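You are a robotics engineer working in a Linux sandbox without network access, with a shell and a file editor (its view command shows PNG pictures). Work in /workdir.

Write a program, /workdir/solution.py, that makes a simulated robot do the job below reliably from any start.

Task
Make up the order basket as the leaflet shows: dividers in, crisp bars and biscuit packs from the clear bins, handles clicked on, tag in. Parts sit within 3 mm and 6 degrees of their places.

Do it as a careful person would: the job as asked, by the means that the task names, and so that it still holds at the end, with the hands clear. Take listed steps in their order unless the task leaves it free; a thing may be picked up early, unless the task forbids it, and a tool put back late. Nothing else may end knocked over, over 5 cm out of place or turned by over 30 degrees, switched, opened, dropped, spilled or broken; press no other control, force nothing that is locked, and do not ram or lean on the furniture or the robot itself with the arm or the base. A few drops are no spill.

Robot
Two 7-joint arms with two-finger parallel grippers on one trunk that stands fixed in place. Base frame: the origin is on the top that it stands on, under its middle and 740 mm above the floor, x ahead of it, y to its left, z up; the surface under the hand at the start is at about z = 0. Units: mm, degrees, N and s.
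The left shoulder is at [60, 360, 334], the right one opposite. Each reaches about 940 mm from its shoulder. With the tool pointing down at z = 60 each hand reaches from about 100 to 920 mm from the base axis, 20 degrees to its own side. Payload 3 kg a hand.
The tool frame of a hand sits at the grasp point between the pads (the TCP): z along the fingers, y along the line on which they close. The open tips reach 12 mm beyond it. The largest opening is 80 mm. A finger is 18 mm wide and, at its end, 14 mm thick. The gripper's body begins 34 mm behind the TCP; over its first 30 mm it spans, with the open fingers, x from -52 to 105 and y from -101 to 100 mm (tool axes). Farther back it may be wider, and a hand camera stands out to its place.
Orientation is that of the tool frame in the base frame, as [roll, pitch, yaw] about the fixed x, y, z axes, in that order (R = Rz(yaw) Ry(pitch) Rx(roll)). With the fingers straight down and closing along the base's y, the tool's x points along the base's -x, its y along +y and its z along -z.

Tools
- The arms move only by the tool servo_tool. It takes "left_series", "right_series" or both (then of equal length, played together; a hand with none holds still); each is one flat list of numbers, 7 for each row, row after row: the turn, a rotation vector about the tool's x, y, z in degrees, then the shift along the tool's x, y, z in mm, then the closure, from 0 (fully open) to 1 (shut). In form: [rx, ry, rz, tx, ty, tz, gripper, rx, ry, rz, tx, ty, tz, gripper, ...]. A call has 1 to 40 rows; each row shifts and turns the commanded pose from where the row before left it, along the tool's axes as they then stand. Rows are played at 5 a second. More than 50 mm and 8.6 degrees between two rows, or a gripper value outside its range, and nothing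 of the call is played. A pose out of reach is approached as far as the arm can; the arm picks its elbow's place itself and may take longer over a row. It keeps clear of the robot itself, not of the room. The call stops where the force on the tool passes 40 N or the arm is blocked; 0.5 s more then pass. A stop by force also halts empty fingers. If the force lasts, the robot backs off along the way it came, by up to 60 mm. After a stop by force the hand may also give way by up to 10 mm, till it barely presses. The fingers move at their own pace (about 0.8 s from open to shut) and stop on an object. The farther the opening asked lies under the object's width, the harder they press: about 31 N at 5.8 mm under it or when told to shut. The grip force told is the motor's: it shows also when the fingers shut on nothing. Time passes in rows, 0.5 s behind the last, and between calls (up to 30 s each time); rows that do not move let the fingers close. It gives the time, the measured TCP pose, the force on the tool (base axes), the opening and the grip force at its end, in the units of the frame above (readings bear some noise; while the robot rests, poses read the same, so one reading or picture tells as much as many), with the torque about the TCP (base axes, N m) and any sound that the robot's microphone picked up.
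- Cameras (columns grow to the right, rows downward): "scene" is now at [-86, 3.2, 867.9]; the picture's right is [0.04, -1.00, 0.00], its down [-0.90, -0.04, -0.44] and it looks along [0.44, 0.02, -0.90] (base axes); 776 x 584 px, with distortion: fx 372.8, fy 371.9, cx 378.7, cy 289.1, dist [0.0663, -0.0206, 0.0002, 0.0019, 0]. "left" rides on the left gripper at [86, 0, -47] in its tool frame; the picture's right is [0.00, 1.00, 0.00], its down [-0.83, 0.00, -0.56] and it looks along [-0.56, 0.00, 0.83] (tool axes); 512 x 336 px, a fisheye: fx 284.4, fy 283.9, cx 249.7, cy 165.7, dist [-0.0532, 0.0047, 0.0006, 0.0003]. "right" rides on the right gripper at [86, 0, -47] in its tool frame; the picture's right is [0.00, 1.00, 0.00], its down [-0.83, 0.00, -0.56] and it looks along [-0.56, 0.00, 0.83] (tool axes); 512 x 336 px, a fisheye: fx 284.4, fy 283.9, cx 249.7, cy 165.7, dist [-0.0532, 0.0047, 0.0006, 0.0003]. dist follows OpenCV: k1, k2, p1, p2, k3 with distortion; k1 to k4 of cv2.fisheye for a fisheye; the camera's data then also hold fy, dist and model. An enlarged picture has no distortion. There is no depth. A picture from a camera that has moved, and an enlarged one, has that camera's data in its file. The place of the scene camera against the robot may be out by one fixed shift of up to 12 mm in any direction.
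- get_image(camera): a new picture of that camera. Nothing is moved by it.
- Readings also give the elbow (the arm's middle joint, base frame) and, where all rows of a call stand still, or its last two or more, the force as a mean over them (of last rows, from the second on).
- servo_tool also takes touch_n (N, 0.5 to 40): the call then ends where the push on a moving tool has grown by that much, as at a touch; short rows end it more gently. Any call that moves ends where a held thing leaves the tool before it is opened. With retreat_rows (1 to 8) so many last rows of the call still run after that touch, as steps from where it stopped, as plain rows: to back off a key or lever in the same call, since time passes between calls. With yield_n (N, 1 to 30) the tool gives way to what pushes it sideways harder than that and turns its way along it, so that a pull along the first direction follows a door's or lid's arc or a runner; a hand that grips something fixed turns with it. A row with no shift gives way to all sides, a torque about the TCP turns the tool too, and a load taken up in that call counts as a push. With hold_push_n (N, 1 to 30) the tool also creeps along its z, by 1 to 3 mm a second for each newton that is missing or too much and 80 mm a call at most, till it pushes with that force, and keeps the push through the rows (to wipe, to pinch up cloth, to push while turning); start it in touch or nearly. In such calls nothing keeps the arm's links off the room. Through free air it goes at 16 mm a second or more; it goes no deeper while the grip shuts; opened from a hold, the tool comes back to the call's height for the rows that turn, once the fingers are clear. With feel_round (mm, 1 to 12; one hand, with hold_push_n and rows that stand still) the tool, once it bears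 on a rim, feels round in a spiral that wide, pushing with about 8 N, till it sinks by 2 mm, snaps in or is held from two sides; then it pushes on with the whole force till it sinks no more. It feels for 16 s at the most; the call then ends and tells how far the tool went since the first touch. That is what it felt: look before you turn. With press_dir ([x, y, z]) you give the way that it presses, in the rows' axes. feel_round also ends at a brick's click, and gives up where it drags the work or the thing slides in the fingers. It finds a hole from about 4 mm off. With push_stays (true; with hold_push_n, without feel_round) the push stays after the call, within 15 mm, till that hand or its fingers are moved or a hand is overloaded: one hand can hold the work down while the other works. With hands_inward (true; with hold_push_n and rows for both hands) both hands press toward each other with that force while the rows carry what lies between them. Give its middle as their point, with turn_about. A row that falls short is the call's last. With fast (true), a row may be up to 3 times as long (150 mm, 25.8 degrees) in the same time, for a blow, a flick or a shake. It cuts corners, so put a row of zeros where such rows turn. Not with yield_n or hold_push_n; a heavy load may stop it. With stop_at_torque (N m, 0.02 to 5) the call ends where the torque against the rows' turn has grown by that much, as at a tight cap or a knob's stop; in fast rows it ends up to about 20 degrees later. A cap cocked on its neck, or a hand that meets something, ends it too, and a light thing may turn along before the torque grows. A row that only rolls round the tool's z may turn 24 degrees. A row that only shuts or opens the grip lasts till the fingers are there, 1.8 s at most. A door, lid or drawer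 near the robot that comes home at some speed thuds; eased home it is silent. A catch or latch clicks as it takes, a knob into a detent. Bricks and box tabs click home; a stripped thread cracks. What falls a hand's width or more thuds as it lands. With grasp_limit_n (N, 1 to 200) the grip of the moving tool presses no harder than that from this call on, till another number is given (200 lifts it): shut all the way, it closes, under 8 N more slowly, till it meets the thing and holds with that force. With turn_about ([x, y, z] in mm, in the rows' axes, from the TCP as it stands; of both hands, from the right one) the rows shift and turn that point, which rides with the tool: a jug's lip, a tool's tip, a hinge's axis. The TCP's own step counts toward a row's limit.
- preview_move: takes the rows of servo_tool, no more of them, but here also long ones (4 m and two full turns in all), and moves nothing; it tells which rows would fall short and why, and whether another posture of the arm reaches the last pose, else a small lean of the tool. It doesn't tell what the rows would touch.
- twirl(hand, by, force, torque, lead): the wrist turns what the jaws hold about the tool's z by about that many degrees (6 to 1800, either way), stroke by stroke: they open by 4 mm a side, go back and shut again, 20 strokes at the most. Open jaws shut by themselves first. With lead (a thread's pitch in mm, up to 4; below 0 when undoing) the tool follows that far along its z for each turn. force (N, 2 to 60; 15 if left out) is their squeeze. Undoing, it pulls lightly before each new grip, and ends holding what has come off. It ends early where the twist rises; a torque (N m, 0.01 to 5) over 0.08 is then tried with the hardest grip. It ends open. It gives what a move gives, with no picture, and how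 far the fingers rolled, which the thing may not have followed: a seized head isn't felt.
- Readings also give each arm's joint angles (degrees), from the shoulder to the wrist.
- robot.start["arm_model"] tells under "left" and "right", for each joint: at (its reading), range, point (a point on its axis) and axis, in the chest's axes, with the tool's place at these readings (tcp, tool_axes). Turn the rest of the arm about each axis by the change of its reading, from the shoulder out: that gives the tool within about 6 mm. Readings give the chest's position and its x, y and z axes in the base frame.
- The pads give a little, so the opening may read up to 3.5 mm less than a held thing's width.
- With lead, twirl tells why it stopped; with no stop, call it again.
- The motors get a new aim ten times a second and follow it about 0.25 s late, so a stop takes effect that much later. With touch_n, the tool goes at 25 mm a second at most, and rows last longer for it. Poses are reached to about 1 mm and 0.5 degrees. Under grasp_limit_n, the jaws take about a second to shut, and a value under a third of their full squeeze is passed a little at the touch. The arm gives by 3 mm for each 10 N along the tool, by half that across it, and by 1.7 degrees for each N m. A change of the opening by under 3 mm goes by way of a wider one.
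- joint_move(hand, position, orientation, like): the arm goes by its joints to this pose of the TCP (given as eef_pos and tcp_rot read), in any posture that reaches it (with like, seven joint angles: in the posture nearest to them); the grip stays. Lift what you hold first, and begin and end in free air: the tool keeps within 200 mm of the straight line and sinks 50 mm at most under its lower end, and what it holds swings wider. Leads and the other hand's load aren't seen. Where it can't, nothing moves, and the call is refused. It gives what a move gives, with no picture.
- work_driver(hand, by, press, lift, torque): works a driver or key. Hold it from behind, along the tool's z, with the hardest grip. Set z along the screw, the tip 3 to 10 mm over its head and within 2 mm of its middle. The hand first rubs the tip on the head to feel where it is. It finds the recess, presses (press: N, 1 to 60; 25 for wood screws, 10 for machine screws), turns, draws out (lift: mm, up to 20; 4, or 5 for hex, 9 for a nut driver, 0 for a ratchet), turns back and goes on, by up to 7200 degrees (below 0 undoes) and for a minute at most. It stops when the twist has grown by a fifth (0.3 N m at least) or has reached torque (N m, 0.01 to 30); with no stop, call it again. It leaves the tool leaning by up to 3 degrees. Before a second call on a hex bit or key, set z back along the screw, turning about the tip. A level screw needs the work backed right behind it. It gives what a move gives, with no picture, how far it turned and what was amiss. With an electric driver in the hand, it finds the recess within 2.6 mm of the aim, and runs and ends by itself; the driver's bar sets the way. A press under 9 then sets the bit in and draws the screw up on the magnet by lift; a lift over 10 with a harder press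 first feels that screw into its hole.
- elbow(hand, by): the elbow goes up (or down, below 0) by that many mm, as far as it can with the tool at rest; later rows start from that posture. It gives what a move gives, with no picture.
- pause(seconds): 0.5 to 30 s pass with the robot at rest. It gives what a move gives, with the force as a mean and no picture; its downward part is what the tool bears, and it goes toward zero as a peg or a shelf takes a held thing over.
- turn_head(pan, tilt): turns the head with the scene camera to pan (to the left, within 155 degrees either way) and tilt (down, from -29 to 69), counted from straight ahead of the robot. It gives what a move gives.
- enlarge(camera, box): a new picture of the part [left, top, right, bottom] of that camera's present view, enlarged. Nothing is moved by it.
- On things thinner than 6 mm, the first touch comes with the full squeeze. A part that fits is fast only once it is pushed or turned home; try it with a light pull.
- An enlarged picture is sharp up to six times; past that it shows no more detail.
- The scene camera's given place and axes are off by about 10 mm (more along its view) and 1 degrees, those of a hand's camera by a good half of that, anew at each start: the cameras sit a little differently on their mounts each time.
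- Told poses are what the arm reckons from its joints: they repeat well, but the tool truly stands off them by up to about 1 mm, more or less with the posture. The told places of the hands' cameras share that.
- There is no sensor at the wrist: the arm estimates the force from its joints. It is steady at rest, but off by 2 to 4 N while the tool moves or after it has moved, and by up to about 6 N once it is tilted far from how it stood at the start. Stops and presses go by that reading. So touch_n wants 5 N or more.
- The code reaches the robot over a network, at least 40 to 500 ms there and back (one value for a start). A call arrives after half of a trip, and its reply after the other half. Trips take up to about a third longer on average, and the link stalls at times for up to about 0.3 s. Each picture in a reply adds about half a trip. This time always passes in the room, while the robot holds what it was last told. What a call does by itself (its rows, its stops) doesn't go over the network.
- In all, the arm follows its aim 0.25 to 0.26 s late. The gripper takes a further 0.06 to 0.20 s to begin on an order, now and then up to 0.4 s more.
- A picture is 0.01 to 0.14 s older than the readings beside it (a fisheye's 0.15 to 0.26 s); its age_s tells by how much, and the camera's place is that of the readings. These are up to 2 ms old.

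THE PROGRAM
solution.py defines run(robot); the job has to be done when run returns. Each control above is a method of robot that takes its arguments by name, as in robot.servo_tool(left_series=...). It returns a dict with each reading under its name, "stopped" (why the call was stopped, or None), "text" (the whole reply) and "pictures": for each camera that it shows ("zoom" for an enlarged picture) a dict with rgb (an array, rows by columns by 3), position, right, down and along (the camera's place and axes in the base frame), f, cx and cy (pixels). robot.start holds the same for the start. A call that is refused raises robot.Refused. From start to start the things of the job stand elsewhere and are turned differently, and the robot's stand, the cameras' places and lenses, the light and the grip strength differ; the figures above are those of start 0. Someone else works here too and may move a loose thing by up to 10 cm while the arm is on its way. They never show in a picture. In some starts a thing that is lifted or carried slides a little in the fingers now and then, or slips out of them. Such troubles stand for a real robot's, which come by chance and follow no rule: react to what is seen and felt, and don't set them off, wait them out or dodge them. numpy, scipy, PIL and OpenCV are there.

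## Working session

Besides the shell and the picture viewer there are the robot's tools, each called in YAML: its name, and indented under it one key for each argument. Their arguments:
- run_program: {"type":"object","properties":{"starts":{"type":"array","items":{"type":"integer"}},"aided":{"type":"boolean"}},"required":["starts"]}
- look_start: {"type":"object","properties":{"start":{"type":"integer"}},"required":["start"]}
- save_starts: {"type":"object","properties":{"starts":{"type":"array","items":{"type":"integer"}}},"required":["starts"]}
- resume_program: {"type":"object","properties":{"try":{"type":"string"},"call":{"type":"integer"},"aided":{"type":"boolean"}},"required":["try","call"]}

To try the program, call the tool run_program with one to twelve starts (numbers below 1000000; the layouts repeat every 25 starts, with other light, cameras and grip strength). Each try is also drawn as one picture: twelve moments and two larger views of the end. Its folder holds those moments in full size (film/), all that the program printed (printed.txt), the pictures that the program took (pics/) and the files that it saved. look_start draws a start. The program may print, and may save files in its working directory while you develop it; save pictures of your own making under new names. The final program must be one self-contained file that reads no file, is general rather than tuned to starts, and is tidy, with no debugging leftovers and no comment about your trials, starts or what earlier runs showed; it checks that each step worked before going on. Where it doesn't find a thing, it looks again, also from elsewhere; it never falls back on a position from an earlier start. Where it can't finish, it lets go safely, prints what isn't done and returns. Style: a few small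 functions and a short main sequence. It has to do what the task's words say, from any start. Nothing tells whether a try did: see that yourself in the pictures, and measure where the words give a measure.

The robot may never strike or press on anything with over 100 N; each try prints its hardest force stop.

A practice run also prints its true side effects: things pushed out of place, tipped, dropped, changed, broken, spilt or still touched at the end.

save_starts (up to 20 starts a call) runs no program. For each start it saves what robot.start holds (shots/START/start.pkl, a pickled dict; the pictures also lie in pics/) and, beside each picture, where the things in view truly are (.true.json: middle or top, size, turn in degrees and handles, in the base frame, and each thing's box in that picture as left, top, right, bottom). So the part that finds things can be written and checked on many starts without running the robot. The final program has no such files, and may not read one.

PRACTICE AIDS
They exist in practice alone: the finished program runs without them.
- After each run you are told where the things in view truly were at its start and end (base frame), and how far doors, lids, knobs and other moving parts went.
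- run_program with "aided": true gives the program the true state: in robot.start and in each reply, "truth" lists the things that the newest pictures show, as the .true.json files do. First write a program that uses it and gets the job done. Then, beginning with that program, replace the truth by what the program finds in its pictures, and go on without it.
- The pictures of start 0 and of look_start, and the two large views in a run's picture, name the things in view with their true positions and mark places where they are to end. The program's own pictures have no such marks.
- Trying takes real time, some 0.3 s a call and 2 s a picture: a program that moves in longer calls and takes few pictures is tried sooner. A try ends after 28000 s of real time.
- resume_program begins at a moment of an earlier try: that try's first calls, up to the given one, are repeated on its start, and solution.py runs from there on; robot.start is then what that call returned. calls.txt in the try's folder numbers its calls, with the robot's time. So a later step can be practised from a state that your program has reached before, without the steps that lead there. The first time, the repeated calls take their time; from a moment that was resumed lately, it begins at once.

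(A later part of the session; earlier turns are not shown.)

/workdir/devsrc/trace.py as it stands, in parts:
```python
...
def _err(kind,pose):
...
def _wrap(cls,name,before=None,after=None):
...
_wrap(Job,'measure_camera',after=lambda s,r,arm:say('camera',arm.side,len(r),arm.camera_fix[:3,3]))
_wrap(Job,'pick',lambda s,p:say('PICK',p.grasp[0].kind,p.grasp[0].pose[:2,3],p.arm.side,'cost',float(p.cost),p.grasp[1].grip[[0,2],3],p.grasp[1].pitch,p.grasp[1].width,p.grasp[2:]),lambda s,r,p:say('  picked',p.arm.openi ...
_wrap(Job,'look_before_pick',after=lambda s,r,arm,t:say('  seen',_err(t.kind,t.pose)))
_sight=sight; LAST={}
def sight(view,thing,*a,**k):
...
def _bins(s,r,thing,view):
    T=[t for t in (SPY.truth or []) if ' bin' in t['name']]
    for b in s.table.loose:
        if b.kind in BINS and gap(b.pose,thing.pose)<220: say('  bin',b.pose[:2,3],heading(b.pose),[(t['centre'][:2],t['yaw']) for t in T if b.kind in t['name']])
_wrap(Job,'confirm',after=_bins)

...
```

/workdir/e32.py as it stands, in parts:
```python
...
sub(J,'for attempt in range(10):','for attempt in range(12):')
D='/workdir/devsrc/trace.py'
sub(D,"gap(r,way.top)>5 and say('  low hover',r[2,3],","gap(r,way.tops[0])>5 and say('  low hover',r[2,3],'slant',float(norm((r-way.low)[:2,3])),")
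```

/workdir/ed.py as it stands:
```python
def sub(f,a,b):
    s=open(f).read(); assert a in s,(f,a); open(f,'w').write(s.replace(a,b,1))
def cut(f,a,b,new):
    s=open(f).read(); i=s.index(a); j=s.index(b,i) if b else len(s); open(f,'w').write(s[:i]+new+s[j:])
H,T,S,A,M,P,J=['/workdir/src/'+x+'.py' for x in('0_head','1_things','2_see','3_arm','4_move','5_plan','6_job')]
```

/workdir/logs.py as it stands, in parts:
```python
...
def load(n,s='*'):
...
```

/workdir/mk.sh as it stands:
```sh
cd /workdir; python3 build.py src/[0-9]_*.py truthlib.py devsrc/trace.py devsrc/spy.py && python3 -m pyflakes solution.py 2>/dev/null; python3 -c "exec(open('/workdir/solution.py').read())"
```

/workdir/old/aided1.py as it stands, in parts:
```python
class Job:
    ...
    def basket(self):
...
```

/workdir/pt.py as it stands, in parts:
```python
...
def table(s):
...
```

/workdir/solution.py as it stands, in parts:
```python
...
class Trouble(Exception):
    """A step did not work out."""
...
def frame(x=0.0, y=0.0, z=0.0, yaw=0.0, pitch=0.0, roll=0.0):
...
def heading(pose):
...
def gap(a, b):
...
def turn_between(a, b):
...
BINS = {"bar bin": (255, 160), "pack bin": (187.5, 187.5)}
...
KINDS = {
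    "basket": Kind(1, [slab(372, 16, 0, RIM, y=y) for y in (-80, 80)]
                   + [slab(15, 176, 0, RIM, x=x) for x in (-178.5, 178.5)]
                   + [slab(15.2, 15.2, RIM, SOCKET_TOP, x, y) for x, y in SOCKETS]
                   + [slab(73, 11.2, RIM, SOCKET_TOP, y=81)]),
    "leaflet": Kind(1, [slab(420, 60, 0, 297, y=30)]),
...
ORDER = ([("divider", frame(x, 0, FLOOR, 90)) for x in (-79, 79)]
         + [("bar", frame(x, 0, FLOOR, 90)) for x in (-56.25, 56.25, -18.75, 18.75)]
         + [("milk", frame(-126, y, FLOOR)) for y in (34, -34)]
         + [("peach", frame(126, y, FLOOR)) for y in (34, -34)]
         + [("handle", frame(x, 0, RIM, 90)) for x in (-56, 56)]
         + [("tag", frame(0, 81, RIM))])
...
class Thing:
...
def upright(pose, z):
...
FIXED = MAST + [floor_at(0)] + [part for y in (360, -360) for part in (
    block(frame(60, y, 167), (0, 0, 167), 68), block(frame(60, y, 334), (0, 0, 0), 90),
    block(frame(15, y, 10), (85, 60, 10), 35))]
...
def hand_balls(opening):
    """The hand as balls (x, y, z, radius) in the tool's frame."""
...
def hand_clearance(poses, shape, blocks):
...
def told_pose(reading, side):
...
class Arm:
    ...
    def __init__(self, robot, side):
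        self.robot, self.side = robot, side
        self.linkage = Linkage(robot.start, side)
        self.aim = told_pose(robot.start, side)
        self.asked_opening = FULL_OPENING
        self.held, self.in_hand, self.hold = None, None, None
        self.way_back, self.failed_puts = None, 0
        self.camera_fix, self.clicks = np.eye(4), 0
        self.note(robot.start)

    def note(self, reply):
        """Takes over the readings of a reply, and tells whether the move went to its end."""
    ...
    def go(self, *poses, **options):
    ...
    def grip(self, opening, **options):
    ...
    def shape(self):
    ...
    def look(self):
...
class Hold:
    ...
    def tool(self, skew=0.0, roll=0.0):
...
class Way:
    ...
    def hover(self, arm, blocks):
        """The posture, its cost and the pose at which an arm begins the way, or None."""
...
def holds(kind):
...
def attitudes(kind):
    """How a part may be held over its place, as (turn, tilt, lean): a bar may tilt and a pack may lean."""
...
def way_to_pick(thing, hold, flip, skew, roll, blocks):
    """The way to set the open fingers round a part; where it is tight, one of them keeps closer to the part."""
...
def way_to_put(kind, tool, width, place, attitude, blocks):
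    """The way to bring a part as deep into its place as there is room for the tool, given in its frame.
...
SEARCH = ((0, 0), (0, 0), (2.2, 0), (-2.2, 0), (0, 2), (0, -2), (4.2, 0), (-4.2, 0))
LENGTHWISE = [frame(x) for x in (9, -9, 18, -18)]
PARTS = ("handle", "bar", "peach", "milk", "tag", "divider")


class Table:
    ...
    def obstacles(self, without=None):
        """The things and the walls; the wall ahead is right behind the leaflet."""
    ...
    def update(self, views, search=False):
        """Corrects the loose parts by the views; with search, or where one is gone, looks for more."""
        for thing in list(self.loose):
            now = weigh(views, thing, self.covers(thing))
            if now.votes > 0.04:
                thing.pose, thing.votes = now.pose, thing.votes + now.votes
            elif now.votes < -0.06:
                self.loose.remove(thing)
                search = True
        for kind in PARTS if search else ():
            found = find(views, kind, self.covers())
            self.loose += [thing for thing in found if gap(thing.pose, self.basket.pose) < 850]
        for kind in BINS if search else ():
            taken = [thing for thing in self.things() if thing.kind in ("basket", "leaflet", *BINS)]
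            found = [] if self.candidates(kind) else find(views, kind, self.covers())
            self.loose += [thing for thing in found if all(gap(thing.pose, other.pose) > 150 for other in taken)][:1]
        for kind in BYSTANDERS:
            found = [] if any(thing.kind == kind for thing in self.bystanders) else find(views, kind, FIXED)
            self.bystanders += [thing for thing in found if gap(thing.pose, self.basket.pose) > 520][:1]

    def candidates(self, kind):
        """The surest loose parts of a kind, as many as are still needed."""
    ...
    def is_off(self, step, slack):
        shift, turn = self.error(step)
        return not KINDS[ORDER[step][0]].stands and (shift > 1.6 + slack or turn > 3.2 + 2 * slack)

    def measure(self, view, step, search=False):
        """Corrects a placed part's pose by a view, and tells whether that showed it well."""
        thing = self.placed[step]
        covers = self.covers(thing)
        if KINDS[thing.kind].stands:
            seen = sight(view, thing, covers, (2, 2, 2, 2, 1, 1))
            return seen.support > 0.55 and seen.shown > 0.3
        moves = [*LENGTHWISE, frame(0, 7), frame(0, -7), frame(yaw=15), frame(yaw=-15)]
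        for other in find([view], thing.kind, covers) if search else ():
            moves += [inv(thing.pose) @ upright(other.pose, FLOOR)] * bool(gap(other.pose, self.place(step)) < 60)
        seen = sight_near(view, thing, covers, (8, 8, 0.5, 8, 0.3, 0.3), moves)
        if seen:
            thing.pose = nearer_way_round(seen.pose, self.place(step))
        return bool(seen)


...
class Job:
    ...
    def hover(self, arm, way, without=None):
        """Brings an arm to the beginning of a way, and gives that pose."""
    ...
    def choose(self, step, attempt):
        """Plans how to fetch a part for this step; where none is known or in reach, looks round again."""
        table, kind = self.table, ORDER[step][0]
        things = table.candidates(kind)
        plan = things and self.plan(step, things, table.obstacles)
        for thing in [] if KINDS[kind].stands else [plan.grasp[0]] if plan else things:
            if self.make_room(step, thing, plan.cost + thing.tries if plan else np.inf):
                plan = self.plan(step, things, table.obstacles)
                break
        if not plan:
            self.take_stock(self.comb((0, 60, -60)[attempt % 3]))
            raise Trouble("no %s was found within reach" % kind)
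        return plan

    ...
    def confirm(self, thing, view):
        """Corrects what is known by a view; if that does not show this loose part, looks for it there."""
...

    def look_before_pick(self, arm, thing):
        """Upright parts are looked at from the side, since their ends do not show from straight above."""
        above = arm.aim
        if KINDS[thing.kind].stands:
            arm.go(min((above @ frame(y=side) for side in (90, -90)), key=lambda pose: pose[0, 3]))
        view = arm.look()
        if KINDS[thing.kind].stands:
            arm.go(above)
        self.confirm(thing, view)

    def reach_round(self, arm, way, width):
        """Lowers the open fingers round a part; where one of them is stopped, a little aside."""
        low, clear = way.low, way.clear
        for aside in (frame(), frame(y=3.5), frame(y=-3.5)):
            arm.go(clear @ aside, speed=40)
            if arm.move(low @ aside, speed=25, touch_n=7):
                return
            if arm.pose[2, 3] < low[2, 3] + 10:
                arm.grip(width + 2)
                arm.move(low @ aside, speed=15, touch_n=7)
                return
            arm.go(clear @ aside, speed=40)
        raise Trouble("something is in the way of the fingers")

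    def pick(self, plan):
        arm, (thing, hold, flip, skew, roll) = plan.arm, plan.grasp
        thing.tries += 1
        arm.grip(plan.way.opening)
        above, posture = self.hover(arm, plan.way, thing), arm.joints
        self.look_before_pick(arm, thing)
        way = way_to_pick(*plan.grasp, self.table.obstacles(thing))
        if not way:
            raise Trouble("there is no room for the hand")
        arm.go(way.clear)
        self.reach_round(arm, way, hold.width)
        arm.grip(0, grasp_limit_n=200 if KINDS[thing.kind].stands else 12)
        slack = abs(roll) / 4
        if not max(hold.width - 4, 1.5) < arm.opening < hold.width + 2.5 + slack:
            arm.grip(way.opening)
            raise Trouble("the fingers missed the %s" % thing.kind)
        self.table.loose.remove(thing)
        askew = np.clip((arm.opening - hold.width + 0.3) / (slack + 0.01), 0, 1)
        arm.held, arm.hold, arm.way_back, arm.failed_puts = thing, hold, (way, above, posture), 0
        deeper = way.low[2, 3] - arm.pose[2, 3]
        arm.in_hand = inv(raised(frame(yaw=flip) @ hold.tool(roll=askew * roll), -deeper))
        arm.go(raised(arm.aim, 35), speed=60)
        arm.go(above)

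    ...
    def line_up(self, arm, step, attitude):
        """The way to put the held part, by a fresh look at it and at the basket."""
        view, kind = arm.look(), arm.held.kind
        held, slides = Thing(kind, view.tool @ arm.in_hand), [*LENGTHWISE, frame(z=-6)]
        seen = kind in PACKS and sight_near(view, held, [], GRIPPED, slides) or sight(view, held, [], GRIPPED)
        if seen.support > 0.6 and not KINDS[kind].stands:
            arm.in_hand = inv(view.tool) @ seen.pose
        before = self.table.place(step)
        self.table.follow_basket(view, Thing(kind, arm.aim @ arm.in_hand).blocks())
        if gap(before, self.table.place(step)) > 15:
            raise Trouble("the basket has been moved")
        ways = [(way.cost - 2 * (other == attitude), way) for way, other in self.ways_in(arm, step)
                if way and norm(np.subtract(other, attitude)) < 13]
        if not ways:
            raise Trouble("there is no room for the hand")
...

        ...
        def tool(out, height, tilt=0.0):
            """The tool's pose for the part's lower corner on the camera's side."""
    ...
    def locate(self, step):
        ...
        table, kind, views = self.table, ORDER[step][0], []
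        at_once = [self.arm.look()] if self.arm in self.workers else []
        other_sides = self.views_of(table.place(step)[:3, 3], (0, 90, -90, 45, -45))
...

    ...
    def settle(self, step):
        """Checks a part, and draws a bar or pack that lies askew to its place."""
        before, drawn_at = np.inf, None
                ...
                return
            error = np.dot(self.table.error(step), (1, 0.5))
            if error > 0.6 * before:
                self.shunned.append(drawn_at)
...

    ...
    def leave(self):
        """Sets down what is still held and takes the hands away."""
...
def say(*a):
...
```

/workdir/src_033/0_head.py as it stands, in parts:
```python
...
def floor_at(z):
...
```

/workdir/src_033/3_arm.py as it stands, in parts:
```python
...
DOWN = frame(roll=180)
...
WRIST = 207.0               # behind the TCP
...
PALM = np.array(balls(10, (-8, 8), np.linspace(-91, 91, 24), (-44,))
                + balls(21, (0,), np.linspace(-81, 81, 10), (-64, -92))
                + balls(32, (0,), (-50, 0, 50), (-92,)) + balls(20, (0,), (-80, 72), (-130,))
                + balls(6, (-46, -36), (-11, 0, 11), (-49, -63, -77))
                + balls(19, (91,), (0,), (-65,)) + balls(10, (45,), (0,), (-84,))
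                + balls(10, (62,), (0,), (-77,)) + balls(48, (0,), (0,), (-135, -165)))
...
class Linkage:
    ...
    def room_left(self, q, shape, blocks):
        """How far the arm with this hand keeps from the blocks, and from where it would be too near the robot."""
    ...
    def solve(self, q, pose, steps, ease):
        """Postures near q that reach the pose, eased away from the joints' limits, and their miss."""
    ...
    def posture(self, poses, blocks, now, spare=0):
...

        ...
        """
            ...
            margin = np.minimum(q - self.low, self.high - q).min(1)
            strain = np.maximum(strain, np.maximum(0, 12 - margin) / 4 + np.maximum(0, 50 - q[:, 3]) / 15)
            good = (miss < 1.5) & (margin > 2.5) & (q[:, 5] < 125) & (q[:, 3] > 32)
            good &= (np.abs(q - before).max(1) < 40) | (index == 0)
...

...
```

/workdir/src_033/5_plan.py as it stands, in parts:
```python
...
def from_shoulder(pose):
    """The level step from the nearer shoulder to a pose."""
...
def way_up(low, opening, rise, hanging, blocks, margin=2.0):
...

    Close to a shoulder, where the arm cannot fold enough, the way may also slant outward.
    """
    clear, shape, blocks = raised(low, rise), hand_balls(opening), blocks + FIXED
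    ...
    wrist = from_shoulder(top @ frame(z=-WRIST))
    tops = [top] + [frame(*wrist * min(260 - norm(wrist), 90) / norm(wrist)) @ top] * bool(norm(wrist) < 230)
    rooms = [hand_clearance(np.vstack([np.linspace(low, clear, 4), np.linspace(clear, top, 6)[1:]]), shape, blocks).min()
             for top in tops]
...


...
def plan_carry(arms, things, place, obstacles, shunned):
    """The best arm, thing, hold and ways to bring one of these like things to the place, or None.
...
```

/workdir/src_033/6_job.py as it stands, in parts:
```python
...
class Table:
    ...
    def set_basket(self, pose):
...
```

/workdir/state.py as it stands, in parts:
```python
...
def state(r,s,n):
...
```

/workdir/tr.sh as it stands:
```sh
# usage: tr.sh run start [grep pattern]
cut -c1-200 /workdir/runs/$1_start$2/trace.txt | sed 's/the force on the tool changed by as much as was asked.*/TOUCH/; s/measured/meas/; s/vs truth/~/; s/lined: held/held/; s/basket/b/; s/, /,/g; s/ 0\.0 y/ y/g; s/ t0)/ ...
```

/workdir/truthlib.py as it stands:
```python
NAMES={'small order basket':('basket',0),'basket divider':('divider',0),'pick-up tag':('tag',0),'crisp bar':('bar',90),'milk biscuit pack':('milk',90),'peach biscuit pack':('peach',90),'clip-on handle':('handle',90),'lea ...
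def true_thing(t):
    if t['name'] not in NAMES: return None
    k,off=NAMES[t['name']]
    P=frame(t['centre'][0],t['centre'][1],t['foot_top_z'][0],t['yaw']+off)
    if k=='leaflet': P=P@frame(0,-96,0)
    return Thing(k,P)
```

```bash
cd /workdir && cat > e1.py <<'E'
from ed import *
sub(J,'''LENGTHWISE = [frame(x) for x in (9, -9, 18, -18)]
''','''LENGTHWISE = [frame(x) for x in (9, -9, 18, -18)]
COCKED = [frame(z=38 + abs(tilt), pitch=tilt) @ frame(z=-38) for tilt in (10, -10, 20, -20, 30, -30)]
''')
sub(J,'''                thing.pose, thing.votes = now.pose, thing.votes + now.votes
''','''                thing.pose = upright(now.pose, 0) @ inv(upright(thing.pose, 0)) @ thing.pose
                thing.votes += now.votes
''')
sub(J,'''        return not KINDS[ORDER[step][0]].stands and (shift > 1.6 + slack or turn > 3.2 + 2 * slack)
''','''        return shift > 1.6 + slack or turn > 3.2 + 2 * slack

    def measure_upright(self, view, step):
        """Tells whether a view shows an upright part from the side, and notes it if that sits cocked in its slot."""
        thing, place = self.placed[step], self.place(step)
        for move in [frame(), *COCKED] if abs((inv(place) @ view.pose)[1, 3]) > 50 else ():
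            seen = sight(view, Thing(thing.kind, place @ move), self.covers(thing), (3, 1, 3, 1, 3, 1))
            cocked = norm(turn_between(seen.pose, place)) > 8
            if seen.support > (0.7 if cocked else 0.55) and seen.shown > 0.3:
                thing.pose = seen.pose if cocked else place
                return True
''')
sub(J,'''        thing = self.placed[step]
        covers = self.covers(thing)
        if KINDS[thing.kind].stands:
            seen = sight(view, thing, covers, (2, 2, 2, 2, 1, 1))
            return seen.support > 0.55 and seen.shown > 0.3
        moves =''','''        thing = self.placed[step]
        if KINDS[thing.kind].stands:
            return self.measure_upright(view, step)
        covers = self.covers(thing)
        moves =''')
sub(J,'''        things = table.candidates(kind)
        plan = things''','''        in_the_way = [thing for thing in table.loose if thing.kind == kind and gap(thing.pose, table.place(step)) < 60]
        things = in_the_way or table.candidates(kind)
        plan = things''')
cut(J,'    def look_before_pick','    def reach_round','''    def look_at_part(self, arm, kind):
        """A view from where the hand is; it goes aside for an upright part, which shows little from above."""
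        sides = [arm.aim @ frame(y=side) for side in (90, -90) if KINDS[kind].stands]
        for pose in sorted(sides, key=lambda pose: pose[0, 3]):
            if hand_clearance(np.linspace(arm.aim, pose, 4), arm.shape(), self.table.obstacles() + FIXED).min() > 10:
                arm.move(pose)
                break
        return arm.look()

''')
sub(J,'''        self.look_before_pick(arm, thing)
''','''        self.confirm(thing, self.look_at_part(arm, thing.kind))
''')
sub(J,'''        arm.go(way.clear)
        self.reach_round''','''        arm.go(above, way.clear)
        self.reach_round''')
sub(J,'''        deeper = way.low[2, 3] - arm.pose[2, 3]
''','''        deeper, arm.first_opening = way.low[2, 3] - arm.pose[2, 3], arm.opening
''')
sub(J,'''        arm.go(above)

    def put_back''','''        arm.go(above)
        self.check_hold(arm)

    def check_hold(self, arm):
        """The pads give more when only their ends hold a plate: it has slid then, and is to be taken anew."""
        if KINDS[arm.held.kind].stands and arm.opening < arm.first_opening - 0.45:
            arm.failed_puts = 2
            raise Trouble("the %s has slid in the fingers" % arm.held.kind)

    def put_back''')
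sub(J,'''        view, kind = arm.look(), arm.held.kind
''','''        self.check_hold(arm)
        view, kind = arm.look(), arm.held.kind
''')
sub(J,'''        at_once = [self.arm.look()] if''','''        at_once = [self.look_at_part(self.arm, kind)] if''')
sub(J,'''        """Checks a part, and draws a bar or pack that lies askew to its place."""''','''        """Checks a part. A bar or pack that lies askew is drawn to its place; a cocked part counts as loose."""''')
sub(J,'''                return
            error = np.dot''','''                return
            if KINDS[ORDER[step][0]].stands:
                self.table.loose.append(self.table.placed.pop(step))
                raise Trouble("the %s sits cocked" % ORDER[step][0])
            error = np.dot''')
sub(M,'''        self.way_back, self.failed_puts = None, 0
''','''        self.way_back, self.first_opening, self.failed_puts = None, None, 0
''')
D='/workdir/devsrc/trace.py'
sub(D,"""_wrap(Job,'look_before_pick',after=lambda s,r,arm,t:say('  seen',_err(t.kind,t.pose)))
""","")
sub(D,"""    T=[t for t in (SPY.truth or []) if ' bin' in t['name']]
    for b in s.table.loose:
        if b.kind in BINS and gap(b.pose,thing.pose)<220: say('  bin',b.pose[:2,3],heading(b.pose),[(t['centre'][:2],t['yaw']) for t in T if b.kind in t['name']])
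""","""    say('  seen',_err(thing.kind,thing.pose))
""")
sub(D,"say('  picked',p.arm.opening)","say('  picked',p.arm.first_opening,p.arm.opening)")
E
python3 e1.py && sh mk.sh && python3 -m pyflakes solution.py | head; cat > t67.py <<'E'
from state import *
job,l=state(33,738,481)
T=job.table; tag=[t for t in T.loose if t.kind=='tag'][0]
print(tag.pose[:3,3],heading(tag.pose),'place',T.place(12)[:3,3],heading(T.place(12)),'leaflet',T.leaflet.pose[:3,3],heading(T.leaflet.pose))
bl=T.obstacles(tag); arm=job.arms[0]
for hold in holds('tag'):
    row=[]
    for att in attitudes('tag'):
        put=way_to_put('tag',hold.tool(),4,T.place(12),att,bl); pk=way_to_pick(tag,hold,att[0],0,0,bl)
        low=T.place(12)@frame(yaw=att[0])@hold.tool(); lowp=tag.pose@frame(yaw=att[0])@hold.tool()
        f=lambda w:'-' if not w else '%.1f/%s'%(w.cost,(lambda h:'%.1f'%h[1] if h else 'x')(w.hover(arm,bl)))
        row.append('put %s (%.0f) pick %s (%.0f)'%(f(put),hand_clearance(low,hand_balls(12),bl),f(pk),hand_clearance(lowp,hand_balls(14),bl)))
    print(hold.grip[[0,2],3],hold.pitch,' | '.join(row))
E
OMP_NUM_THREADS=1 python3 t67.py
```

```text
[ 476.8  -398.04    8.  ] -86.92651414828039 place [ 343.38 -414.91   66.  ] -106.73475814242647 leaflet [ 549.37 -457.57    0.  ] -91.47932082704939
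[ 6. 47.] 0 put 0.2/x (7) pick 0.0/0.1 (19) | put 0.2/x (7) pick 0.0/0.2 (20)
[ 6. 47.] 15 put - (-6) pick 0.0/0.3 (15) | put - (-6) pick 0.0/0.3 (18)
[ 6. 47.] 30 put - (-10) pick 0.0/0.4 (7) | put - (-10) pick 0.0/0.4 (14)
[ 6. 47.] 45 put - (-10) pick 0.0/0.5 (8) | put - (-10) pick 0.0/0.5 (10)
[ 6. 47.] -15 put 0.0/3.6 (13) pick 0.0/0.3 (17) | put 0.0/x (13) pick 0.0/0.7 (11)
[ 6. 47.] -30 put - (-3) pick 0.0/0.5 (13) | put - (-3) pick 0.0/0.8 (7)
[ 0. 47.] 0 put - (2) pick 0.0/0.1 (20) | put - (2) pick 0.0/0.2 (20)
[ 0. 47.] 15 put - (-8) pick 0.0/0.3 (13) | put - (-8) pick 0.0/0.3 (17)
[ 0. 47.] 30 put - (-11) pick 0.1/0.4 (7) | put - (-11) pick 0.0/0.4 (14)
[ 0. 47.] 45 put - (-15) pick 0.1/0.5 (7) | put - (-15) pick 0.0/0.5 (9)
[ 0. 47.] -15 put 0.0/x (14) pick 0.0/0.3 (17) | put 0.0/x (14) pick 0.0/0.7 (13)
[ 0. 47.] -30 put - (2) pick 0.0/0.5 (14) | put - (2) pick 0.1/0.8 (7)
[12. 47.] 0 put 0.0/x (12) pick 0.0/0.1 (19) | put 0.0/x (12) pick 0.0/0.2 (17)
[12. 47.] 15 put - (-0) pick 0.0/0.3 (19) | put - (-0) pick 0.0/0.3 (18)
[12. 47.] 30 put - (-7) pick 0.0/0.4 (9) | put - (-7) pick 0.0/0.4 (14)
[12. 47.] 45 put - (-10) pick 0.0/0.5 (8) | put - (-10) pick 0.0/0.5 (10)
[12. 47.] -15 put 0.0/3.2 (8) pick 0.0/0.3 (16) | put 0.0/x (8) pick 0.0/0.7 (9)
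[12. 47.] -30 put - (-7) pick 0.0/0.5 (13) | put - (-7) pick 0.1/0.8 (7)
python3.13: No module named pyflakes
```

```bash
cd /workdir && cat > t68.py <<'E'
from state import *
job,l=state(33,738,481)
T=job.table; tag=[t for t in T.loose if t.kind=='tag'][0]
bl=T.obstacles(tag); arm=job.arms[0]; K=arm.linkage
print(K.low,K.high)
for hold in [holds('tag')[i] for i in(0,4,12,16)]:
    for att in attitudes('tag'):
        put=way_to_put('tag',hold.tool(),4,T.place(12),att,bl)
        print(hold.grip[[0,2],3],hold.pitch,att[0],'wrist',norm((put.low@frame(z=-WRIST))[:3,3]-K.points[0]).round())
        q=np.vstack([arm.joints,K.seeds]); q,miss=K.solve(q,put.low,32,0.5)
        margin=np.minimum(q-K.low,K.high-q).min(1); room=K.room_left(q,PALM[-2:],bl)
        for i in np.argsort(miss+np.maximum(0,5-margin)+np.maximum(0,10-room))[:2]: print('    ',q[i].round(),'miss %.1f margin %.1f room %.0f'%(miss[i],margin[i],room[i]))
E
OMP_NUM_THREADS=1 python3 t68.py
```

```text
[-164.  -99. -164.    6. -164.  -33. -209.] [164.  99. 164. 174. 164. 179. 119.]
[ 6. 47.] 0 0 wrist 288.0
     [  39.   16.  -60.  147. -149.  -28.   59.] miss 0.0 margin 4.8 room 50
     [ -76.   26.   77.  150.  130.  -33. -209.] miss 5.6 margin 0.0 room 50
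[ 6. 47.] 0 180 wrist 290.0
     [  40.   16.  -59.  147. -149.  -28. -118.] miss 0.0 margin 4.9 room 50
     [  40.   16.  -59.  147. -149.  -28. -118.] miss 0.0 margin 4.9 room 50
[ 6. 47.] -15 0 wrist 289.0
     [ -29.   12.   -2.  147. -148.  -29.   46.] miss 0.0 margin 4.2 room 40
     [ -28.   12.   -3.  147. -147.  -29.   46.] miss 0.0 margin 4.1 room 40
[ 6. 47.] -15 180 wrist 301.0
     [  62.   29.  -69.  144. -155.  -31. -100.] miss 0.0 margin 2.3 room 40
     [  62.   29.  -69.  144. -155.  -31. -100.] miss 0.0 margin 2.3 room 40
[12. 47.] 0 0 wrist 288.0
     [  38.   16.  -60.  147. -149.  -28.   57.] miss 0.0 margin 4.8 room 50
     [ -78.   27.   77.  151.  129.  -33. -209.] miss 8.2 margin 0.0 room 50
[12. 47.] 0 180 wrist 290.0
     [  41.   16.  -58.  146. -149.  -28. -117.] miss 0.0 margin 4.8 room 50
     [  41.   16.  -58.  146. -149.  -28. -117.] miss 0.0 margin 4.8 room 50
[12. 47.] -15 0 wrist 290.0
     [ -31.   12.   -1.  147. -148.  -29.   46.] miss 0.0 margin 4.1 room 39
     [ -30.   12.   -2.  147. -148.  -29.   45.] miss 0.0 margin 3.9 room 39
[12. 47.] -15 180 wrist 303.0
     [  63.   30.  -69.  143. -155.  -31. -100.] miss 0.0 margin 1.8 room 39
     [  59.   26.  -63.  142. -163.  -30.  -91.] miss 0.0 margin 1.4 room 39
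```

```bash
cd /workdir && cat > t69.py <<'E'
from state import *
job,l=state(33,738,481)
arm=job.arms[0]; K=arm.linkage
print('     '+' '.join('%9d'%r for r in range(220,381,20)))
for z in (50,80,113,140,170,200,250):
    row=[]
    for r in range(220,381,20):
        P=frame(60+r,-360,z,90)@DOWN
        q,miss=K.solve(np.vstack([arm.joints,K.seeds]),P,32,0.5); margin=np.minimum(q-K.low,K.high-q).min(1); room=K.room_left(q,PALM[-2:],[floor_at(0)])
        ok=(miss<1.5)&(room>8); fl=np.abs(q[:,4])>100
        row.append('%4.0f/%4.0f'%(margin[ok&~fl].max(initial=-1),margin[ok&fl].max(initial=-1)))
    print('%4d '%z+' '.join(row))
E
OMP_NUM_THREADS=1 python3 t69.py
```

```text
           220       240       260       280       300       320       340       360       380
  50   -1/  13   -1/  16   -1/  17    1/  15    6/  12   14/  10   17/   8   21/   6   24/   5
  80   -1/  14   -1/  14   -1/  11   -1/  10    1/   8   12/   7   16/   5   19/   4   22/   2
 113   -1/   8   -1/   7   -1/   6   -1/   5    1/   4    5/   3   14/   2   18/   1   21/  -1
 140   -1/  -1   -1/  -1   -1/   3   -1/   2    2/   2    8/   0   14/  -1   17/  -1   20/  -1
 170   -1/  -1   -1/  -1   -1/  -1   -1/  -1    5/  -1    9/  -1   11/  -1   17/  -1   20/  -1
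 200   -1/  -1   -1/  -1   -1/  -1    1/  -1    6/  -1   10/  -1   12/  -1   18/  -1   21/  -1
 250   -1/  -1   -1/  -1    1/  -1    6/  -1    9/  -1   12/  -1   14/  -1   17/  -1   23/  -1
```

```bash
cd /workdir && cat > t69.py <<'E'
from state import *
job,l=state(33,738,481)
arm=job.arms[0]; K=arm.linkage
for lean in (15,30,-15):
  print('lean',lean,'(+: wrist outward)'); print('     '+' '.join('%9d'%r for r in range(220,341,20)))
  for z in (113,140,170,200,250):
    row=[]
    for r in range(220,341,20):
        P=frame(60+r,-360,z,pitch=lean)@frame(yaw=90)@DOWN
        q,miss=K.solve(np.vstack([arm.joints,K.seeds]),P,32,0.5); margin=np.minimum(q-K.low,K.high-q).min(1); room=K.room_left(q,PALM[-2:],[floor_at(0)])
        ok=(miss<1.5)&(room>8); fl=np.abs(q[:,4])>100
        row.append('%4.0f/%4.0f'%(margin[ok&~fl].max(initial=-1),margin[ok&fl].max(initial=-1)))
    print('%4d '%z+' '.join(row))
import json
out=[]
for s in range(25):
    t=[t for t in json.load(open(f'shots/{s}/pics/000_scene.true.json'))['things'] if t['name']=='small order basket'][0]
    B=frame(*t['centre'][:2],0,(t['yaw']%180)-180); p=B@frame(0,81)
    out.append('%d:%.0f/%.0f'%(s,*sorted(norm(p[:2,3]-(60,y)) for y in(360,-360))))
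print(' '.join(out))
E
OMP_NUM_THREADS=1 python3 t69.py
```

```text
lean 15 (+: wrist outward)
           220       240       260       280       300       320       340
 113   -1/  -1    0/  -1    5/  -1   10/  -1   16/  -1   19/  -1   23/  -1
 140   -1/  -1   -1/  -1    7/  -1   10/  -1   16/  -1   19/  -1   22/  -1
 170   -1/  -1    4/  -1    7/  -1   10/  -1   16/  -1   19/  -1   23/  -1
 200    1/  -1    5/  -1    9/  -1   11/  -1   14/  -1   20/  -1   24/  -1
 250    6/  -1    9/  -1   12/  -1   15/  -1   18/  -1   23/  -1   26/  -1
lean 30 (+: wrist outward)
           220       240       260       280       300       320       340
 113    9/  -1   15/  -1   19/  -1   23/  -1   26/  -1   29/  -1   33/  -1
 140    9/  -1   15/  -1   19/  -1   23/  -1   26/  -1   29/  -1   33/  -1
 170    9/  -1   12/  -1   19/  -1   23/  -1   26/  -1   30/  -1   33/  -1
 200   11/  -1   13/  -1   19/  -1   24/  -1   27/  -1   31/  -1   34/  -1
 250   14/  -1   17/  -1   22/  -1   27/  -1   30/  -1   32/  -1   36/  -1
lean -15 (+: wrist outward)
           220       240       260       280       300       320       340
 113   -1/  -1   -1/   6   -1/   9    3/  12    3/  18    4/  20    5/  19
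 140   -1/  -1   -1/   7   -1/  10   -1/  13   -1/  16   -1/  15    0/  14
 170   -1/  -1   -1/   8   -1/  10   -1/  10   -1/  10   -1/   9    0/   8
 200   -1/  -1   -1/  -1   -1/   5   -1/   5   -1/   5   -1/   5    1/   4
 250   -1/  -1   -1/  -1   -1/  -1   -1/  -1   -1/  -1    0/  -1    6/  -1
0:445/547 1:387/560 2:375/658 3:343/814 4:500/508 5:425/581 6:359/459 7:473/523 8:390/653 9:397/671 10:409/582 11:350/739 12:447/565 13:292/829 14:379/651 15:345/951 16:301/763 17:346/812 18:376/840 19:402/945 20:436/566 21:368/911 22:430/573 23:352/741 24:364/511
```

```bash
cd /workdir && cat > t70.py <<'E'
from state import *
job,l=state(33,738,481)
T=job.table; tag=[t for t in T.loose if t.kind=='tag'][0]; arm=job.arms[0]; B=T.basket.pose.copy()
for dx in (-60,-45,-30,-15,0,10,20,30):
    T.set_basket(frame(dx)@B); t0=time.time()
    p=plan_carry({arm:0},[tag],T.place(12),T.obstacles,[])
    s='%d r=%.0f '%(dx,norm(from_shoulder(T.place(12))))
    if p:
        h=p.grasp[1]; put=way_to_put('tag',h.tool(),4,T.place(12),(p.grasp[2],0,0),T.obstacles(tag)); q,c,P=put.hover(arm,T.obstacles(tag))
        s+='cost %.1f x%d pitch %d flip %d q %s z %.0f lean %.0f'%(p.cost,h.grip[0,3],h.pitch,p.grasp[2],q.round(),P[2,3],np.degrees(np.arccos(-P[2,2])))
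    print(s,'%.1fs'%(time.time()-t0))
E
OMP_NUM_THREADS=1 python3 t70.py
cat > e2.py <<'E'
from ed import *
sub(P,'''    Close to a shoulder, where the arm cannot fold enough, the way may also slant outward.
''','''    Close to a shoulder, where the arm cannot fold enough, the way may also slant outward or the hand lean inward.
''')
sub(P,'''    tops = [top] + [frame(*wrist * min(260 - norm(wrist), 90) / norm(wrist)) @ top] * bool(norm(wrist) < 230)
''','''    tops, outward = [top], frame(*top[:3, 3], np.degrees(np.arctan2(wrist[1], wrist[0])))
    if norm(wrist) < 230:
        tops.append(outward @ frame(min(260 - norm(wrist), 90)) @ inv(outward) @ top)
    elif norm(wrist) < 315:
        tops.append(outward @ frame(z=-30, pitch=-25) @ inv(outward) @ top)
''')
E
python3 e2.py; OMP_NUM_THREADS=1 python3 t70.py
```

```text
-60 r=230  0.2s
-45 r=245  0.2s
-30 r=259  0.2s
-15 r=274  0.2s
0 r=289 cost 5.9 x6 pitch -15 flip 0 q [ -62.  -50.   38.  167.   45.   70. -131.] z 247 lean 15 0.3s
10 r=298 cost 5.1 x6 pitch -15 flip 0 q [ -60.  -46.   36.  165.   44.   68. -129.] z 247 lean 15 0.3s
20 r=308 cost 3.2 x6 pitch 0 flip 0 q [ 26. -48. -41. 165. -35.  59. -58.] z 247 lean 0 0.3s
30 r=318 cost 2.7 x6 pitch 0 flip 180 q [ -9. -35.  -0. 166.  -0.  50.  98.] z 247 lean 0 0.2s
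-60 r=230 cost 6.8 x0 pitch -15 flip 0 q [ -36.  -31.  -11.  169. -151.  -28.   33.] z 217 lean 25 0.5s
-45 r=245  0.5s
-30 r=259  0.4s
-15 r=274  0.5s
0 r=289 cost 5.9 x6 pitch -15 flip 0 q [ -62.  -50.   38.  167.   45.   70. -131.] z 247 lean 15 0.6s
10 r=298 cost 5.1 x6 pitch -15 flip 0 q [ -60.  -46.   36.  165.   44.   68. -129.] z 247 lean 15 0.5s
20 r=308 cost 3.2 x6 pitch 0 flip 0 q [ 26. -48. -41. 165. -35.  59. -58.] z 247 lean 0 0.4s
30 r=318 cost 2.7 x6 pitch 0 flip 180 q [ -9. -35.  -0. 166.  -0.  50.  98.] z 247 lean 0 0.2s
```

```bash
cd /workdir && cat > e3.py <<'E'
from ed import *
sub(A,'''            strain = np.maximum(strain, np.maximum(0, 12 - margin) / 4 + np.maximum(0, 50 - q[:, 3]) / 15)
            good = (miss < 1.5) & (margin > 2.5) &''','''            strain = np.maximum(strain, np.interp(margin, (1, 2.5, 12), (9, 2.4, 0)) + np.maximum(0, 50 - q[:, 3]) / 15)
            good = (miss < 1.5) & (margin > 1) &''')
E
python3 e3.py; sed -i 's/(-60,-45,-30,-15,0,10,20,30)/(-70,-60,-45,-30,-15,-8,-4,0,10,20)/' t70.py; OMP_NUM_THREADS=1 python3 t70.py
```

```text
-70 r=220 cost 7.9 x12 pitch -15 flip 0 q [ -40.  -32.  -10.  169. -154.  -29.   33.] z 217 lean 24 0.6s
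-60 r=230 cost 6.9 x0 pitch -15 flip 0 q [ -36.  -31.  -11.  169. -151.  -28.   33.] z 217 lean 25 0.8s
-45 r=245 cost 8.0 x0 pitch -15 flip 0 q [ -34.  -28.  -11.  167. -148.  -27.   32.] z 217 lean 25 0.8s
-30 r=259 cost 10.1 x0 pitch -15 flip 0 q [ -32.  -25.  -12.  165. -147.  -26.   32.] z 217 lean 26 0.9s
-15 r=274 cost 11.6 x0 pitch -15 flip 0 q [ 106.    5. -142.  156. -142.  -31.   37.] z 166 lean 19 0.8s
-8 r=281 cost 12.5 x0 pitch -15 flip 0 q [ -33.  -21.   -9.  163. -140.  -26.   27.] z 217 lean 26 0.8s
-4 r=285 cost 13.0 x0 pitch -15 flip 0 q [ -33.  -21.   -9.  163. -139.  -26.   26.] z 217 lean 26 0.7s
0 r=289 cost 5.7 x6 pitch -15 flip 0 q [ -61.  -49.   37.  167.   45.   70. -131.] z 247 lean 15 0.8s
10 r=298 cost 5.2 x6 pitch -15 flip 0 q [ -60.  -46.   36.  165.   44.   68. -129.] z 247 lean 15 0.7s
20 r=308 cost 3.3 x6 pitch 0 flip 0 q [ 26. -48. -41. 165. -35.  59. -58.] z 247 lean 0 0.6s
```

```bash
cd /workdir && ls devsrc; cat mk.sh build.py; cat > mkresume.py <<'E'
# python3 mkresume.py run start call [extra python for job]
import sys,subprocess
from state import *
r,s,n=map(int,sys.argv[1:4]); extra=sys.argv[4] if len(sys.argv)>4 else 'pass'
L=load(r,s); l=max((l for l in L if l['n']<=n),key=lambda l:l['n']); ex=l['extra']
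st=pickle.load(open('shots/0/start.pkl','rb'))
st={k:(np.array(v).tolist() if k!='arm_model' else v) for k,v in st.items() if k=='arm_model' or k.startswith(('left_','right_','chest'))}; st['stopped']=None
fix={x['name']:x['extra']['fix'].tolist() for x in L if x['n']<=n and not np.allclose(x['extra']['fix'],np.eye(4))}
placed={k:p.tolist() for k,p in ex['placed'].items()}
things=[(k,p.tolist()) for k,p in ex['things'] if not any(np.allclose(p,q) for q in placed.values())]
open('devsrc/resume.py','w').write(f'''
def run(robot):
    now=robot.start; robot.start={st!r}
    job=Job(robot); T=job.table
    for a in job.arms: a.aim=told_pose(now,a.side); a.note(dict(now,stopped=None)); a.asked_opening=a.opening; a.camera_fix=np.array({fix!r}.get(a.side,np.eye(4)))
    job.workers=[a for a in job.arms if a.side in {list(fix)!r}]; job.arm=[a for a in job.arms if a.side=={l['name']!r}][0]
    for k,p in {things!r}:
        t=Thing(k,np.array(p),1)
        if k=='basket': T.basket=t
        elif k=='leaflet': T.leaflet=t
        else: T.loose.append(t)
    T.placed={{k:Thing(ORDER[k][0],np.array(p)) for k,p in {placed!r}.items()}}
    arm=job.arm
    {extra}
    job.leave(); print('Step done',sorted(job.done))
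''')
subprocess.run('python3 build.py src/[0-9]_*.py truthlib.py devsrc/resume.py devsrc/trace.py devsrc/spy.py',shell=True)
E
OMP_NUM_THREADS=1 python3 mkresume.py 33 721 84 "print(job.complete(1))"; tail -c 300 solution.py
```

```text
spy.py
trace.py
cd /workdir; python3 build.py src/[0-9]_*.py truthlib.py devsrc/trace.py devsrc/spy.py && python3 -m pyflakes solution.py 2>/dev/null; python3 -c "exec(open('/workdir/solution.py').read())"
import sys
open('/workdir/solution.py','w').write(''.join(open('/workdir/'+f).read() for f in sys.argv[1:]))
nally:
        SPY.save(); say('end; cpu',_time.process_time()); _sys.stdout=_out
        open('trace.txt','w').write(_buf.getvalue()); print('\n'.join(l[:150] for l in _buf.getvalue().splitlines() if l.startswith(('Step','Stopped','Not done','The basket','Trace','  File')) or 'Error' in l)[-700:])
```

resume_program:
  try: "033_start721"
  call: 83
  aided: true

```text
start 721: the program ran to its end; ended at 264 s after 37 calls; force stops 0; side effects: none; picture: runs/034_start721/film.png
truly, at the start (base frame, mm): small order basket middle [326.0, -478.0, 39.0], turned -93.0 degrees; basket divider middle [492.0, -354.0, 46.0], turned -85.0 degrees; basket divider middle [514.0, -623.0, 46.0], turned -85.0 degrees; pick-up tag middle [503.0, -489.0, 34.0], turned -85.0 degrees; crisp bar middle [167.0, -40.0, 18.0], turned -74.0 degrees; crisp bar middle [181.0, -96.0, 18.0], turned -77.0 degrees; crisp bar middle [195.0, -151.0, 18.0], turned -75.0 degrees; crisp bar middle [208.0, -206.0, 18.0], turned -78.0 degrees; milk biscuit pack middle [185.0, -899.0, 15.0], turned -39.0 degrees; milk biscuit pack middle [167.0, -670.0, 15.0], turned -154.0 degrees; peach biscuit pack middle [349.0, -990.0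, 15.0], turned -125.0 degrees; peach biscuit pack middle [370.0, -891.0, 19.0], turned -82.0 degrees; clip-on handle middle [422.0, -104.0, 53.0], turned 8.0 degrees; clip-on handle middle [505.0, -876.0, 53.0], turned 14.0 degrees; left handle holder middle [422.0, -104.0, 10.0], turned -82.0 degrees; grooved post middle [260.0, 65.0, 100.0], turned 90.0 degrees
truly, at the end (base frame, mm): small order basket middle [323.0, -477.0, 39.0], turned -92.0 degrees; basket divider middle [327.0, -398.0, 42.0], turned 178.0 degrees; basket divider middle [319.0, -556.0, 42.0], turned 178.0 degrees; pick-up tag middle [503.0, -489.0, 34.0], turned -85.0 degrees; crisp bar middle [167.0, -40.0, 18.0], turned -74.0 degrees; crisp bar middle [181.0, -96.0, 18.0], turned -77.0 degrees; crisp bar middle [195.0, -151.0, 18.0], turned -75.0 degrees; crisp bar middle [208.0, -206.0, 18.0], turned -78.0 degrees; milk biscuit pack middle [185.0, -899.0, 15.0], turned -39.0 degrees; milk biscuit pack middle [167.0, -670.0, 15.0], turned -154.0 degrees; peach biscuit pack middle [349.0, -990.0, 15.0], turned -125.0 degrees; peach biscuit pack middle [370.0, -891.0, 19.0], turned -82.0 degrees; clip-on handle middle [422.0, -104.0, 53.0], turned 8.0 degrees; clip-on handle middle [505.0, -876.0, 53.0], turned 14.0 degrees
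Step 2: the divider sits cocked
Step done [1]
Step score BAD 393.7 mm 80 deg | d:0.8/0.8 b:244.7/346.1/277.6/311.4 m:372.7/344.6 p:287.3/302.0 h:336.5/393.7 t:115.1
```

```bash
cd /workdir && sh tr.sh 034 721 | cut -c1-200 | head -20; OMP_NUM_THREADS=1 python3 mkresume.py 33 738 481 "exec('''
arm.grip(30); B=T.basket.pose
for rep in range(1):
    w=way_up(B@frame(120,80,RIM-6,90)@DOWN@frame(pitch=0,yaw=90,roll=0),30,40,0,[])
    w=way_up(frame(*(B@frame(0,80,RIM-4)@frame(-150))[:3,3],0)@frame(pitch=25)@frame(yaw=heading(B))@DOWN,30,40,0,[])
    top=job.hover(arm,w); arm.go(w.clear); arm.move(w.low,speed=25,touch_n=8); arm.grip(0,grasp_limit_n=200)
    arm.move(frame(-22)@arm.aim,speed=20); arm.grip(30); arm.go(raised(arm.aim,50)); arm.go(top)
v=job.view_of(arm,B[:3,3],0,360); T.follow_basket(v); print('Step r',norm(from_shoulder(T.place(12))))
print(job.complete(12))''',globals(),locals())"
```

```text
[2 t=196]   meas divider True 1.00/0.82/0.74 [21.7,2.7,32.2] yaw 0.3 ~ (-0.8 1.0 -1.0 y0.2 t29) b 0.84/0.69/0.57 (-0.3 -0.3 y-0.0)
Step 2: the divider sits cocked
[3 t=199] PICK divider [342.6,-554.7] right cost 4.5 [0.0,62.0] 15 4 (180,0,0)
[8 t=211]   low hover 232.0 slant 31.3 [-45.0,-29.0,-19.0,165.0,-144.0,-16.0,83.0]
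[10 t=213]   seen (0.1 0.4 -1.5 y0.2 t29)
[16 t=226]   picked 3.6 3.6
   REFUSED joint_move {'hand': '','position': [363.4,-656.2,290.5],'orientation': [-138.7,25.2,-177.0],'like': [-40.6,-26.3,-11.8,160.2,-98.9,10.9,47.5]} from [-44.8,-28.7,-18.3,165.1,
[23 t=236]   held 0.50/0.92/0.85 (-0.5 0.3 -2.0 y-0.0 t1) slid [0.0,0.0,0.5] pitch -0.0 b 0.99/0.75/0.69 (-0.7 0.2 y-0.0) fall -0 tilt 0 cam 0/0
[25 t=238]   held 0.52/0.87/0.85 (-0.6 -0.3 -2.0 y-0.0 t1) slid [0.0,0.0,0.5] pitch -0.0 b 0.74/0.83/0.81 (-1.6 0.1 y-0.0) fall -0 tilt 0 cam 0/0
[28 t=249]   lowered True (0,0) [-1.6,-0.6,-0.6] [1.0,-1.5,1.1]
[33 t=256]   meas divider True 1.00/0.80/0.55 [-0.0,0.0,0.0] yaw -0.0 ~ (1.1 1.1 y-0.2) b 1.00/0.71/0.64 (-1.0 0.1 y-0.2)
True
Step done [1]
Step score BAD 393.7 mm 80 deg | d:0.8/0.8 b:244.7/346.1/277.6/311.4 m:372.7/344.6 p:287.3/302.0 h:336.5/393.7 t:115.1
errors {'divider': [[0.8,0.1,0.0,0.3],[-0.8,-0.1,0.0,0.3]],'bar': [[-125.8,209.9,0.0,14.3],[-125.8,322.4,0.0,14.3],[-125.8,247.4,0.0,14.3],[-125.8,284.9,0.0,14.3]],'milk': [[32
[35 t=262] end; cpu 5.8
```

resume_program:
  try: "033_start738"
  call: 481
  aided: true

```text
start 738: the program ran to its end; ended at 1219 s after 41 calls; force stops 0; side effects: none; picture: runs/035_start738/film.png
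truly, at the start (base frame, mm): small order basket middle [269.0, -394.0, 39.0], turned -107.0 degrees; basket divider middle [471.0, -264.0, 46.0], turned -87.0 degrees; basket divider middle [486.0, -534.0, 46.0], turned -87.0 degrees; pick-up tag middle [479.0, -399.0, 34.0], turned -87.0 degrees; crisp bar middle [320.0, 47.0, 18.0], turned -87.0 degrees; crisp bar middle [321.0, -10.0, 18.0], turned -90.0 degrees; crisp bar middle [115.0, -52.0, 14.0], turned -30.0 degrees; crisp bar middle [323.0, -124.0, 18.0], turned -91.0 degrees; milk biscuit pack middle [326.0, -662.0, 19.0], turned -128.0 degrees; milk biscuit pack middle [538.0, -751.0, 15.0], turned 136.0 degrees; peach biscuit pack middle [338.0, -854.0, 15.0], turned 60.0 degrees; peach biscuit pack middle [74.0, -619.0, 15.0], turned -21.0 degrees; clip-on handle middle [521.0, -25.0, 53.0], turned 7.0 degrees; clip-on handle middle [451.0, -727.0, 53.0], turned 1.0 degrees; left handle holder middle [521.0, -25.0, 10.0], turned -83.0 degrees; low crisp bar bin middle [322.0, -39.0, 18.0], turned -89.0 degrees
truly, at the end (base frame, mm): small order basket middle [243.0, -392.0, 39.0], turned -107.0 degrees; basket divider middle [267.0, -316.0, 42.0], turned 163.0 degrees; basket divider middle [220.0, -467.0, 42.0], turned -17.0 degrees; pick-up tag middle [320.0, -416.0, 92.0], turned -107.0 degrees; crisp bar middle [226.0, -446.0, 18.0], turned -107.0 degrees; crisp bar middle [258.0, -337.0, 18.0], turned 73.0 degrees; crisp bar middle [237.0, -411.0, 18.0], turned -108.0 degrees; crisp bar middle [247.0, -374.0, 18.0], turned 72.0 degrees; milk biscuit pack middle [313.0, -281.0, 19.0], turned -18.0 degrees; milk biscuit pack middle [251.0, -265.0, 19.0], turned 162.0 degrees; peach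 biscuit pack middle [238.0, -522.0, 19.0], turned -14.0 degrees; peach biscuit pack middle [166.0, -504.0, 19.0], turned -8.0 degrees; clip-on handle middle [260.0, -338.0, 111.0], turned -107.0 degrees; clip-on handle middle [226.0, -445.0, 111.0], turned -107.0 degrees
Step r 265.37430274976066
Step done [12]
Step score BAD 7.4 mm 9 deg | d:0.6/0.5 b:2.1/0.6/1.6/1.3 m:0.6/4.7 p:0.2/7.4 h:0.5/0.5 t:0.4
```

```bash
cd /workdir && sh tr.sh 035 738 | cut -c1-220 | head -20
```

```text
Step r 265.37430274976066
[11 t=1164] PICK tag [476.8,-398.0] right cost 10.5 [0.0,47.0] -15 4 (0,0,0)
[15 t=1173]   seen (-0.8 -0.2 y0.6)
[21 t=1186]   picked 3.5 3.5
   REFUSED joint_move {'hand': '','position': [311.2,-442.2,217.0],'orientation': [-155.3,8.4,-102.0],'like': [-31.6,-24.1,-11.6,164.5,-144.8,-25.7,30.8]} from [-22.3,-20.0,-11.7,157.9
[26 t=1194]   low hover 217.0 slant 28.7 [-34.0,-24.0,-10.0,165.0,-143.0,-26.0,29.0]
[27 t=1194]   held 0.70/0.98/0.95 (-0.4 -0.2 0.1 y-0.2 t25) slid [-0.0,-0.0,-0.0] pitch -0.0 b 0.63/0.60/0.54 (0.6 -0.3 y-0.1) fall 0 tilt 0 cam 0/0
[29 t=1197]   held 0.71/0.23/0.15 (-0.9 0.7 y-0.1) slid [-0.0,-0.0,-0.0] pitch -0.0 b 0.05/0.71/0.67 (0.6 -0.3 y-0.1) fall 0 tilt 0 cam 0/0
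[31 t=1202]   lowered True (0,0) [0.2,0.0,-0.3] [0.5,-0.1,-0.6]
[36 t=1208]   meas tag True 0.66/0.90/0.88 [0.0,0.0,0.0] yaw 0.0 ~ (0.8 1.4 y-0.4) b 0.45/0.58/0.46 (0.7 1.0 y-0.4)
True
Step done [12]
Step score BAD 7.4 mm 9 deg | d:0.6/0.5 b:2.1/0.6/1.6/1.3 m:0.6/4.7 p:0.2/7.4 h:0.5/0.5 t:0.4
errors {'divider': [[0.4,0.5,0.0,0.3],[0.4,0.4,0.0,0.3]],'bar': [[-2.0,0.6,0.0,0.3],[-0.2,-0.5,0.0,0.3],[-1.5,-0.5,0.0,-0.7],[-0.1,-1.3,0.0,-0.7]],'milk': [[-0.6,-0.1,0.0,-0
[39 t=1217] end; cpu 7.0
```

```bash
cd /workdir && python3 - <<'E'
import pickle
for l in pickle.load(open('runs/035_start738/log.pkl','rb')):
    print(l['n'],[(t['centre'][:2],t['yaw']) for t in l['truth'] if 'biscuit pack' in t['name'] and 'bin' not in t['name'] or 'order basket' in t['name']])
E
cat runs/035_start738/calls.txt | sed -n 480,495p | tr '\n' ';'; sh mk.sh
```

```text
11 [([243.0, -391.0], -107.0), ([313.0, -280.0], -18.0), ([251.0, -264.0], 162.0), ([238.0, -521.0], -14.0), ([166.0, -504.0], -7.0)]
15 [([243.0, -391.0], -107.0), ([313.0, -280.0], -18.0), ([251.0, -264.0], 162.0), ([238.0, -521.0], -14.0), ([166.0, -504.0], -7.0)]
27 [([243.0, -391.0], -107.0), ([313.0, -280.0], -18.0), ([251.0, -264.0], 162.0), ([238.0, -521.0], -14.0), ([167.0, -504.0], -7.0)]
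29 [([243.0, -391.0], -107.0), ([313.0, -280.0], -18.0), ([251.0, -264.0], 162.0), ([238.0, -521.0], -14.0), ([167.0, -504.0], -7.0)]
36 [([243.0, -392.0], -107.0), ([313.0, -281.0], -18.0), ([251.0, -265.0], 162.0), ([238.0, -522.0], -14.0), ([166.0, -504.0], -8.0)]
480 1141.1 s get_image;481 1144.0 s joint_move;482 1145.2 s servo_tool;483 1148.3 s joint_move;484 1149.9 s servo_tool;485 1152.5 s servo_tool;486 1153.8 s servo_tool;487 1156.6 s servo_tool;488 1158.6 s servo_tool;489 1159.8 s servo_tool;490 1161.5 s servo_tool;491 1164.1 s joint_move;492 1164.5 s get_image;493 1168.2 s servo_tool;494 1172.0 s joint_move;495 1173.4 s servo_tool;
```

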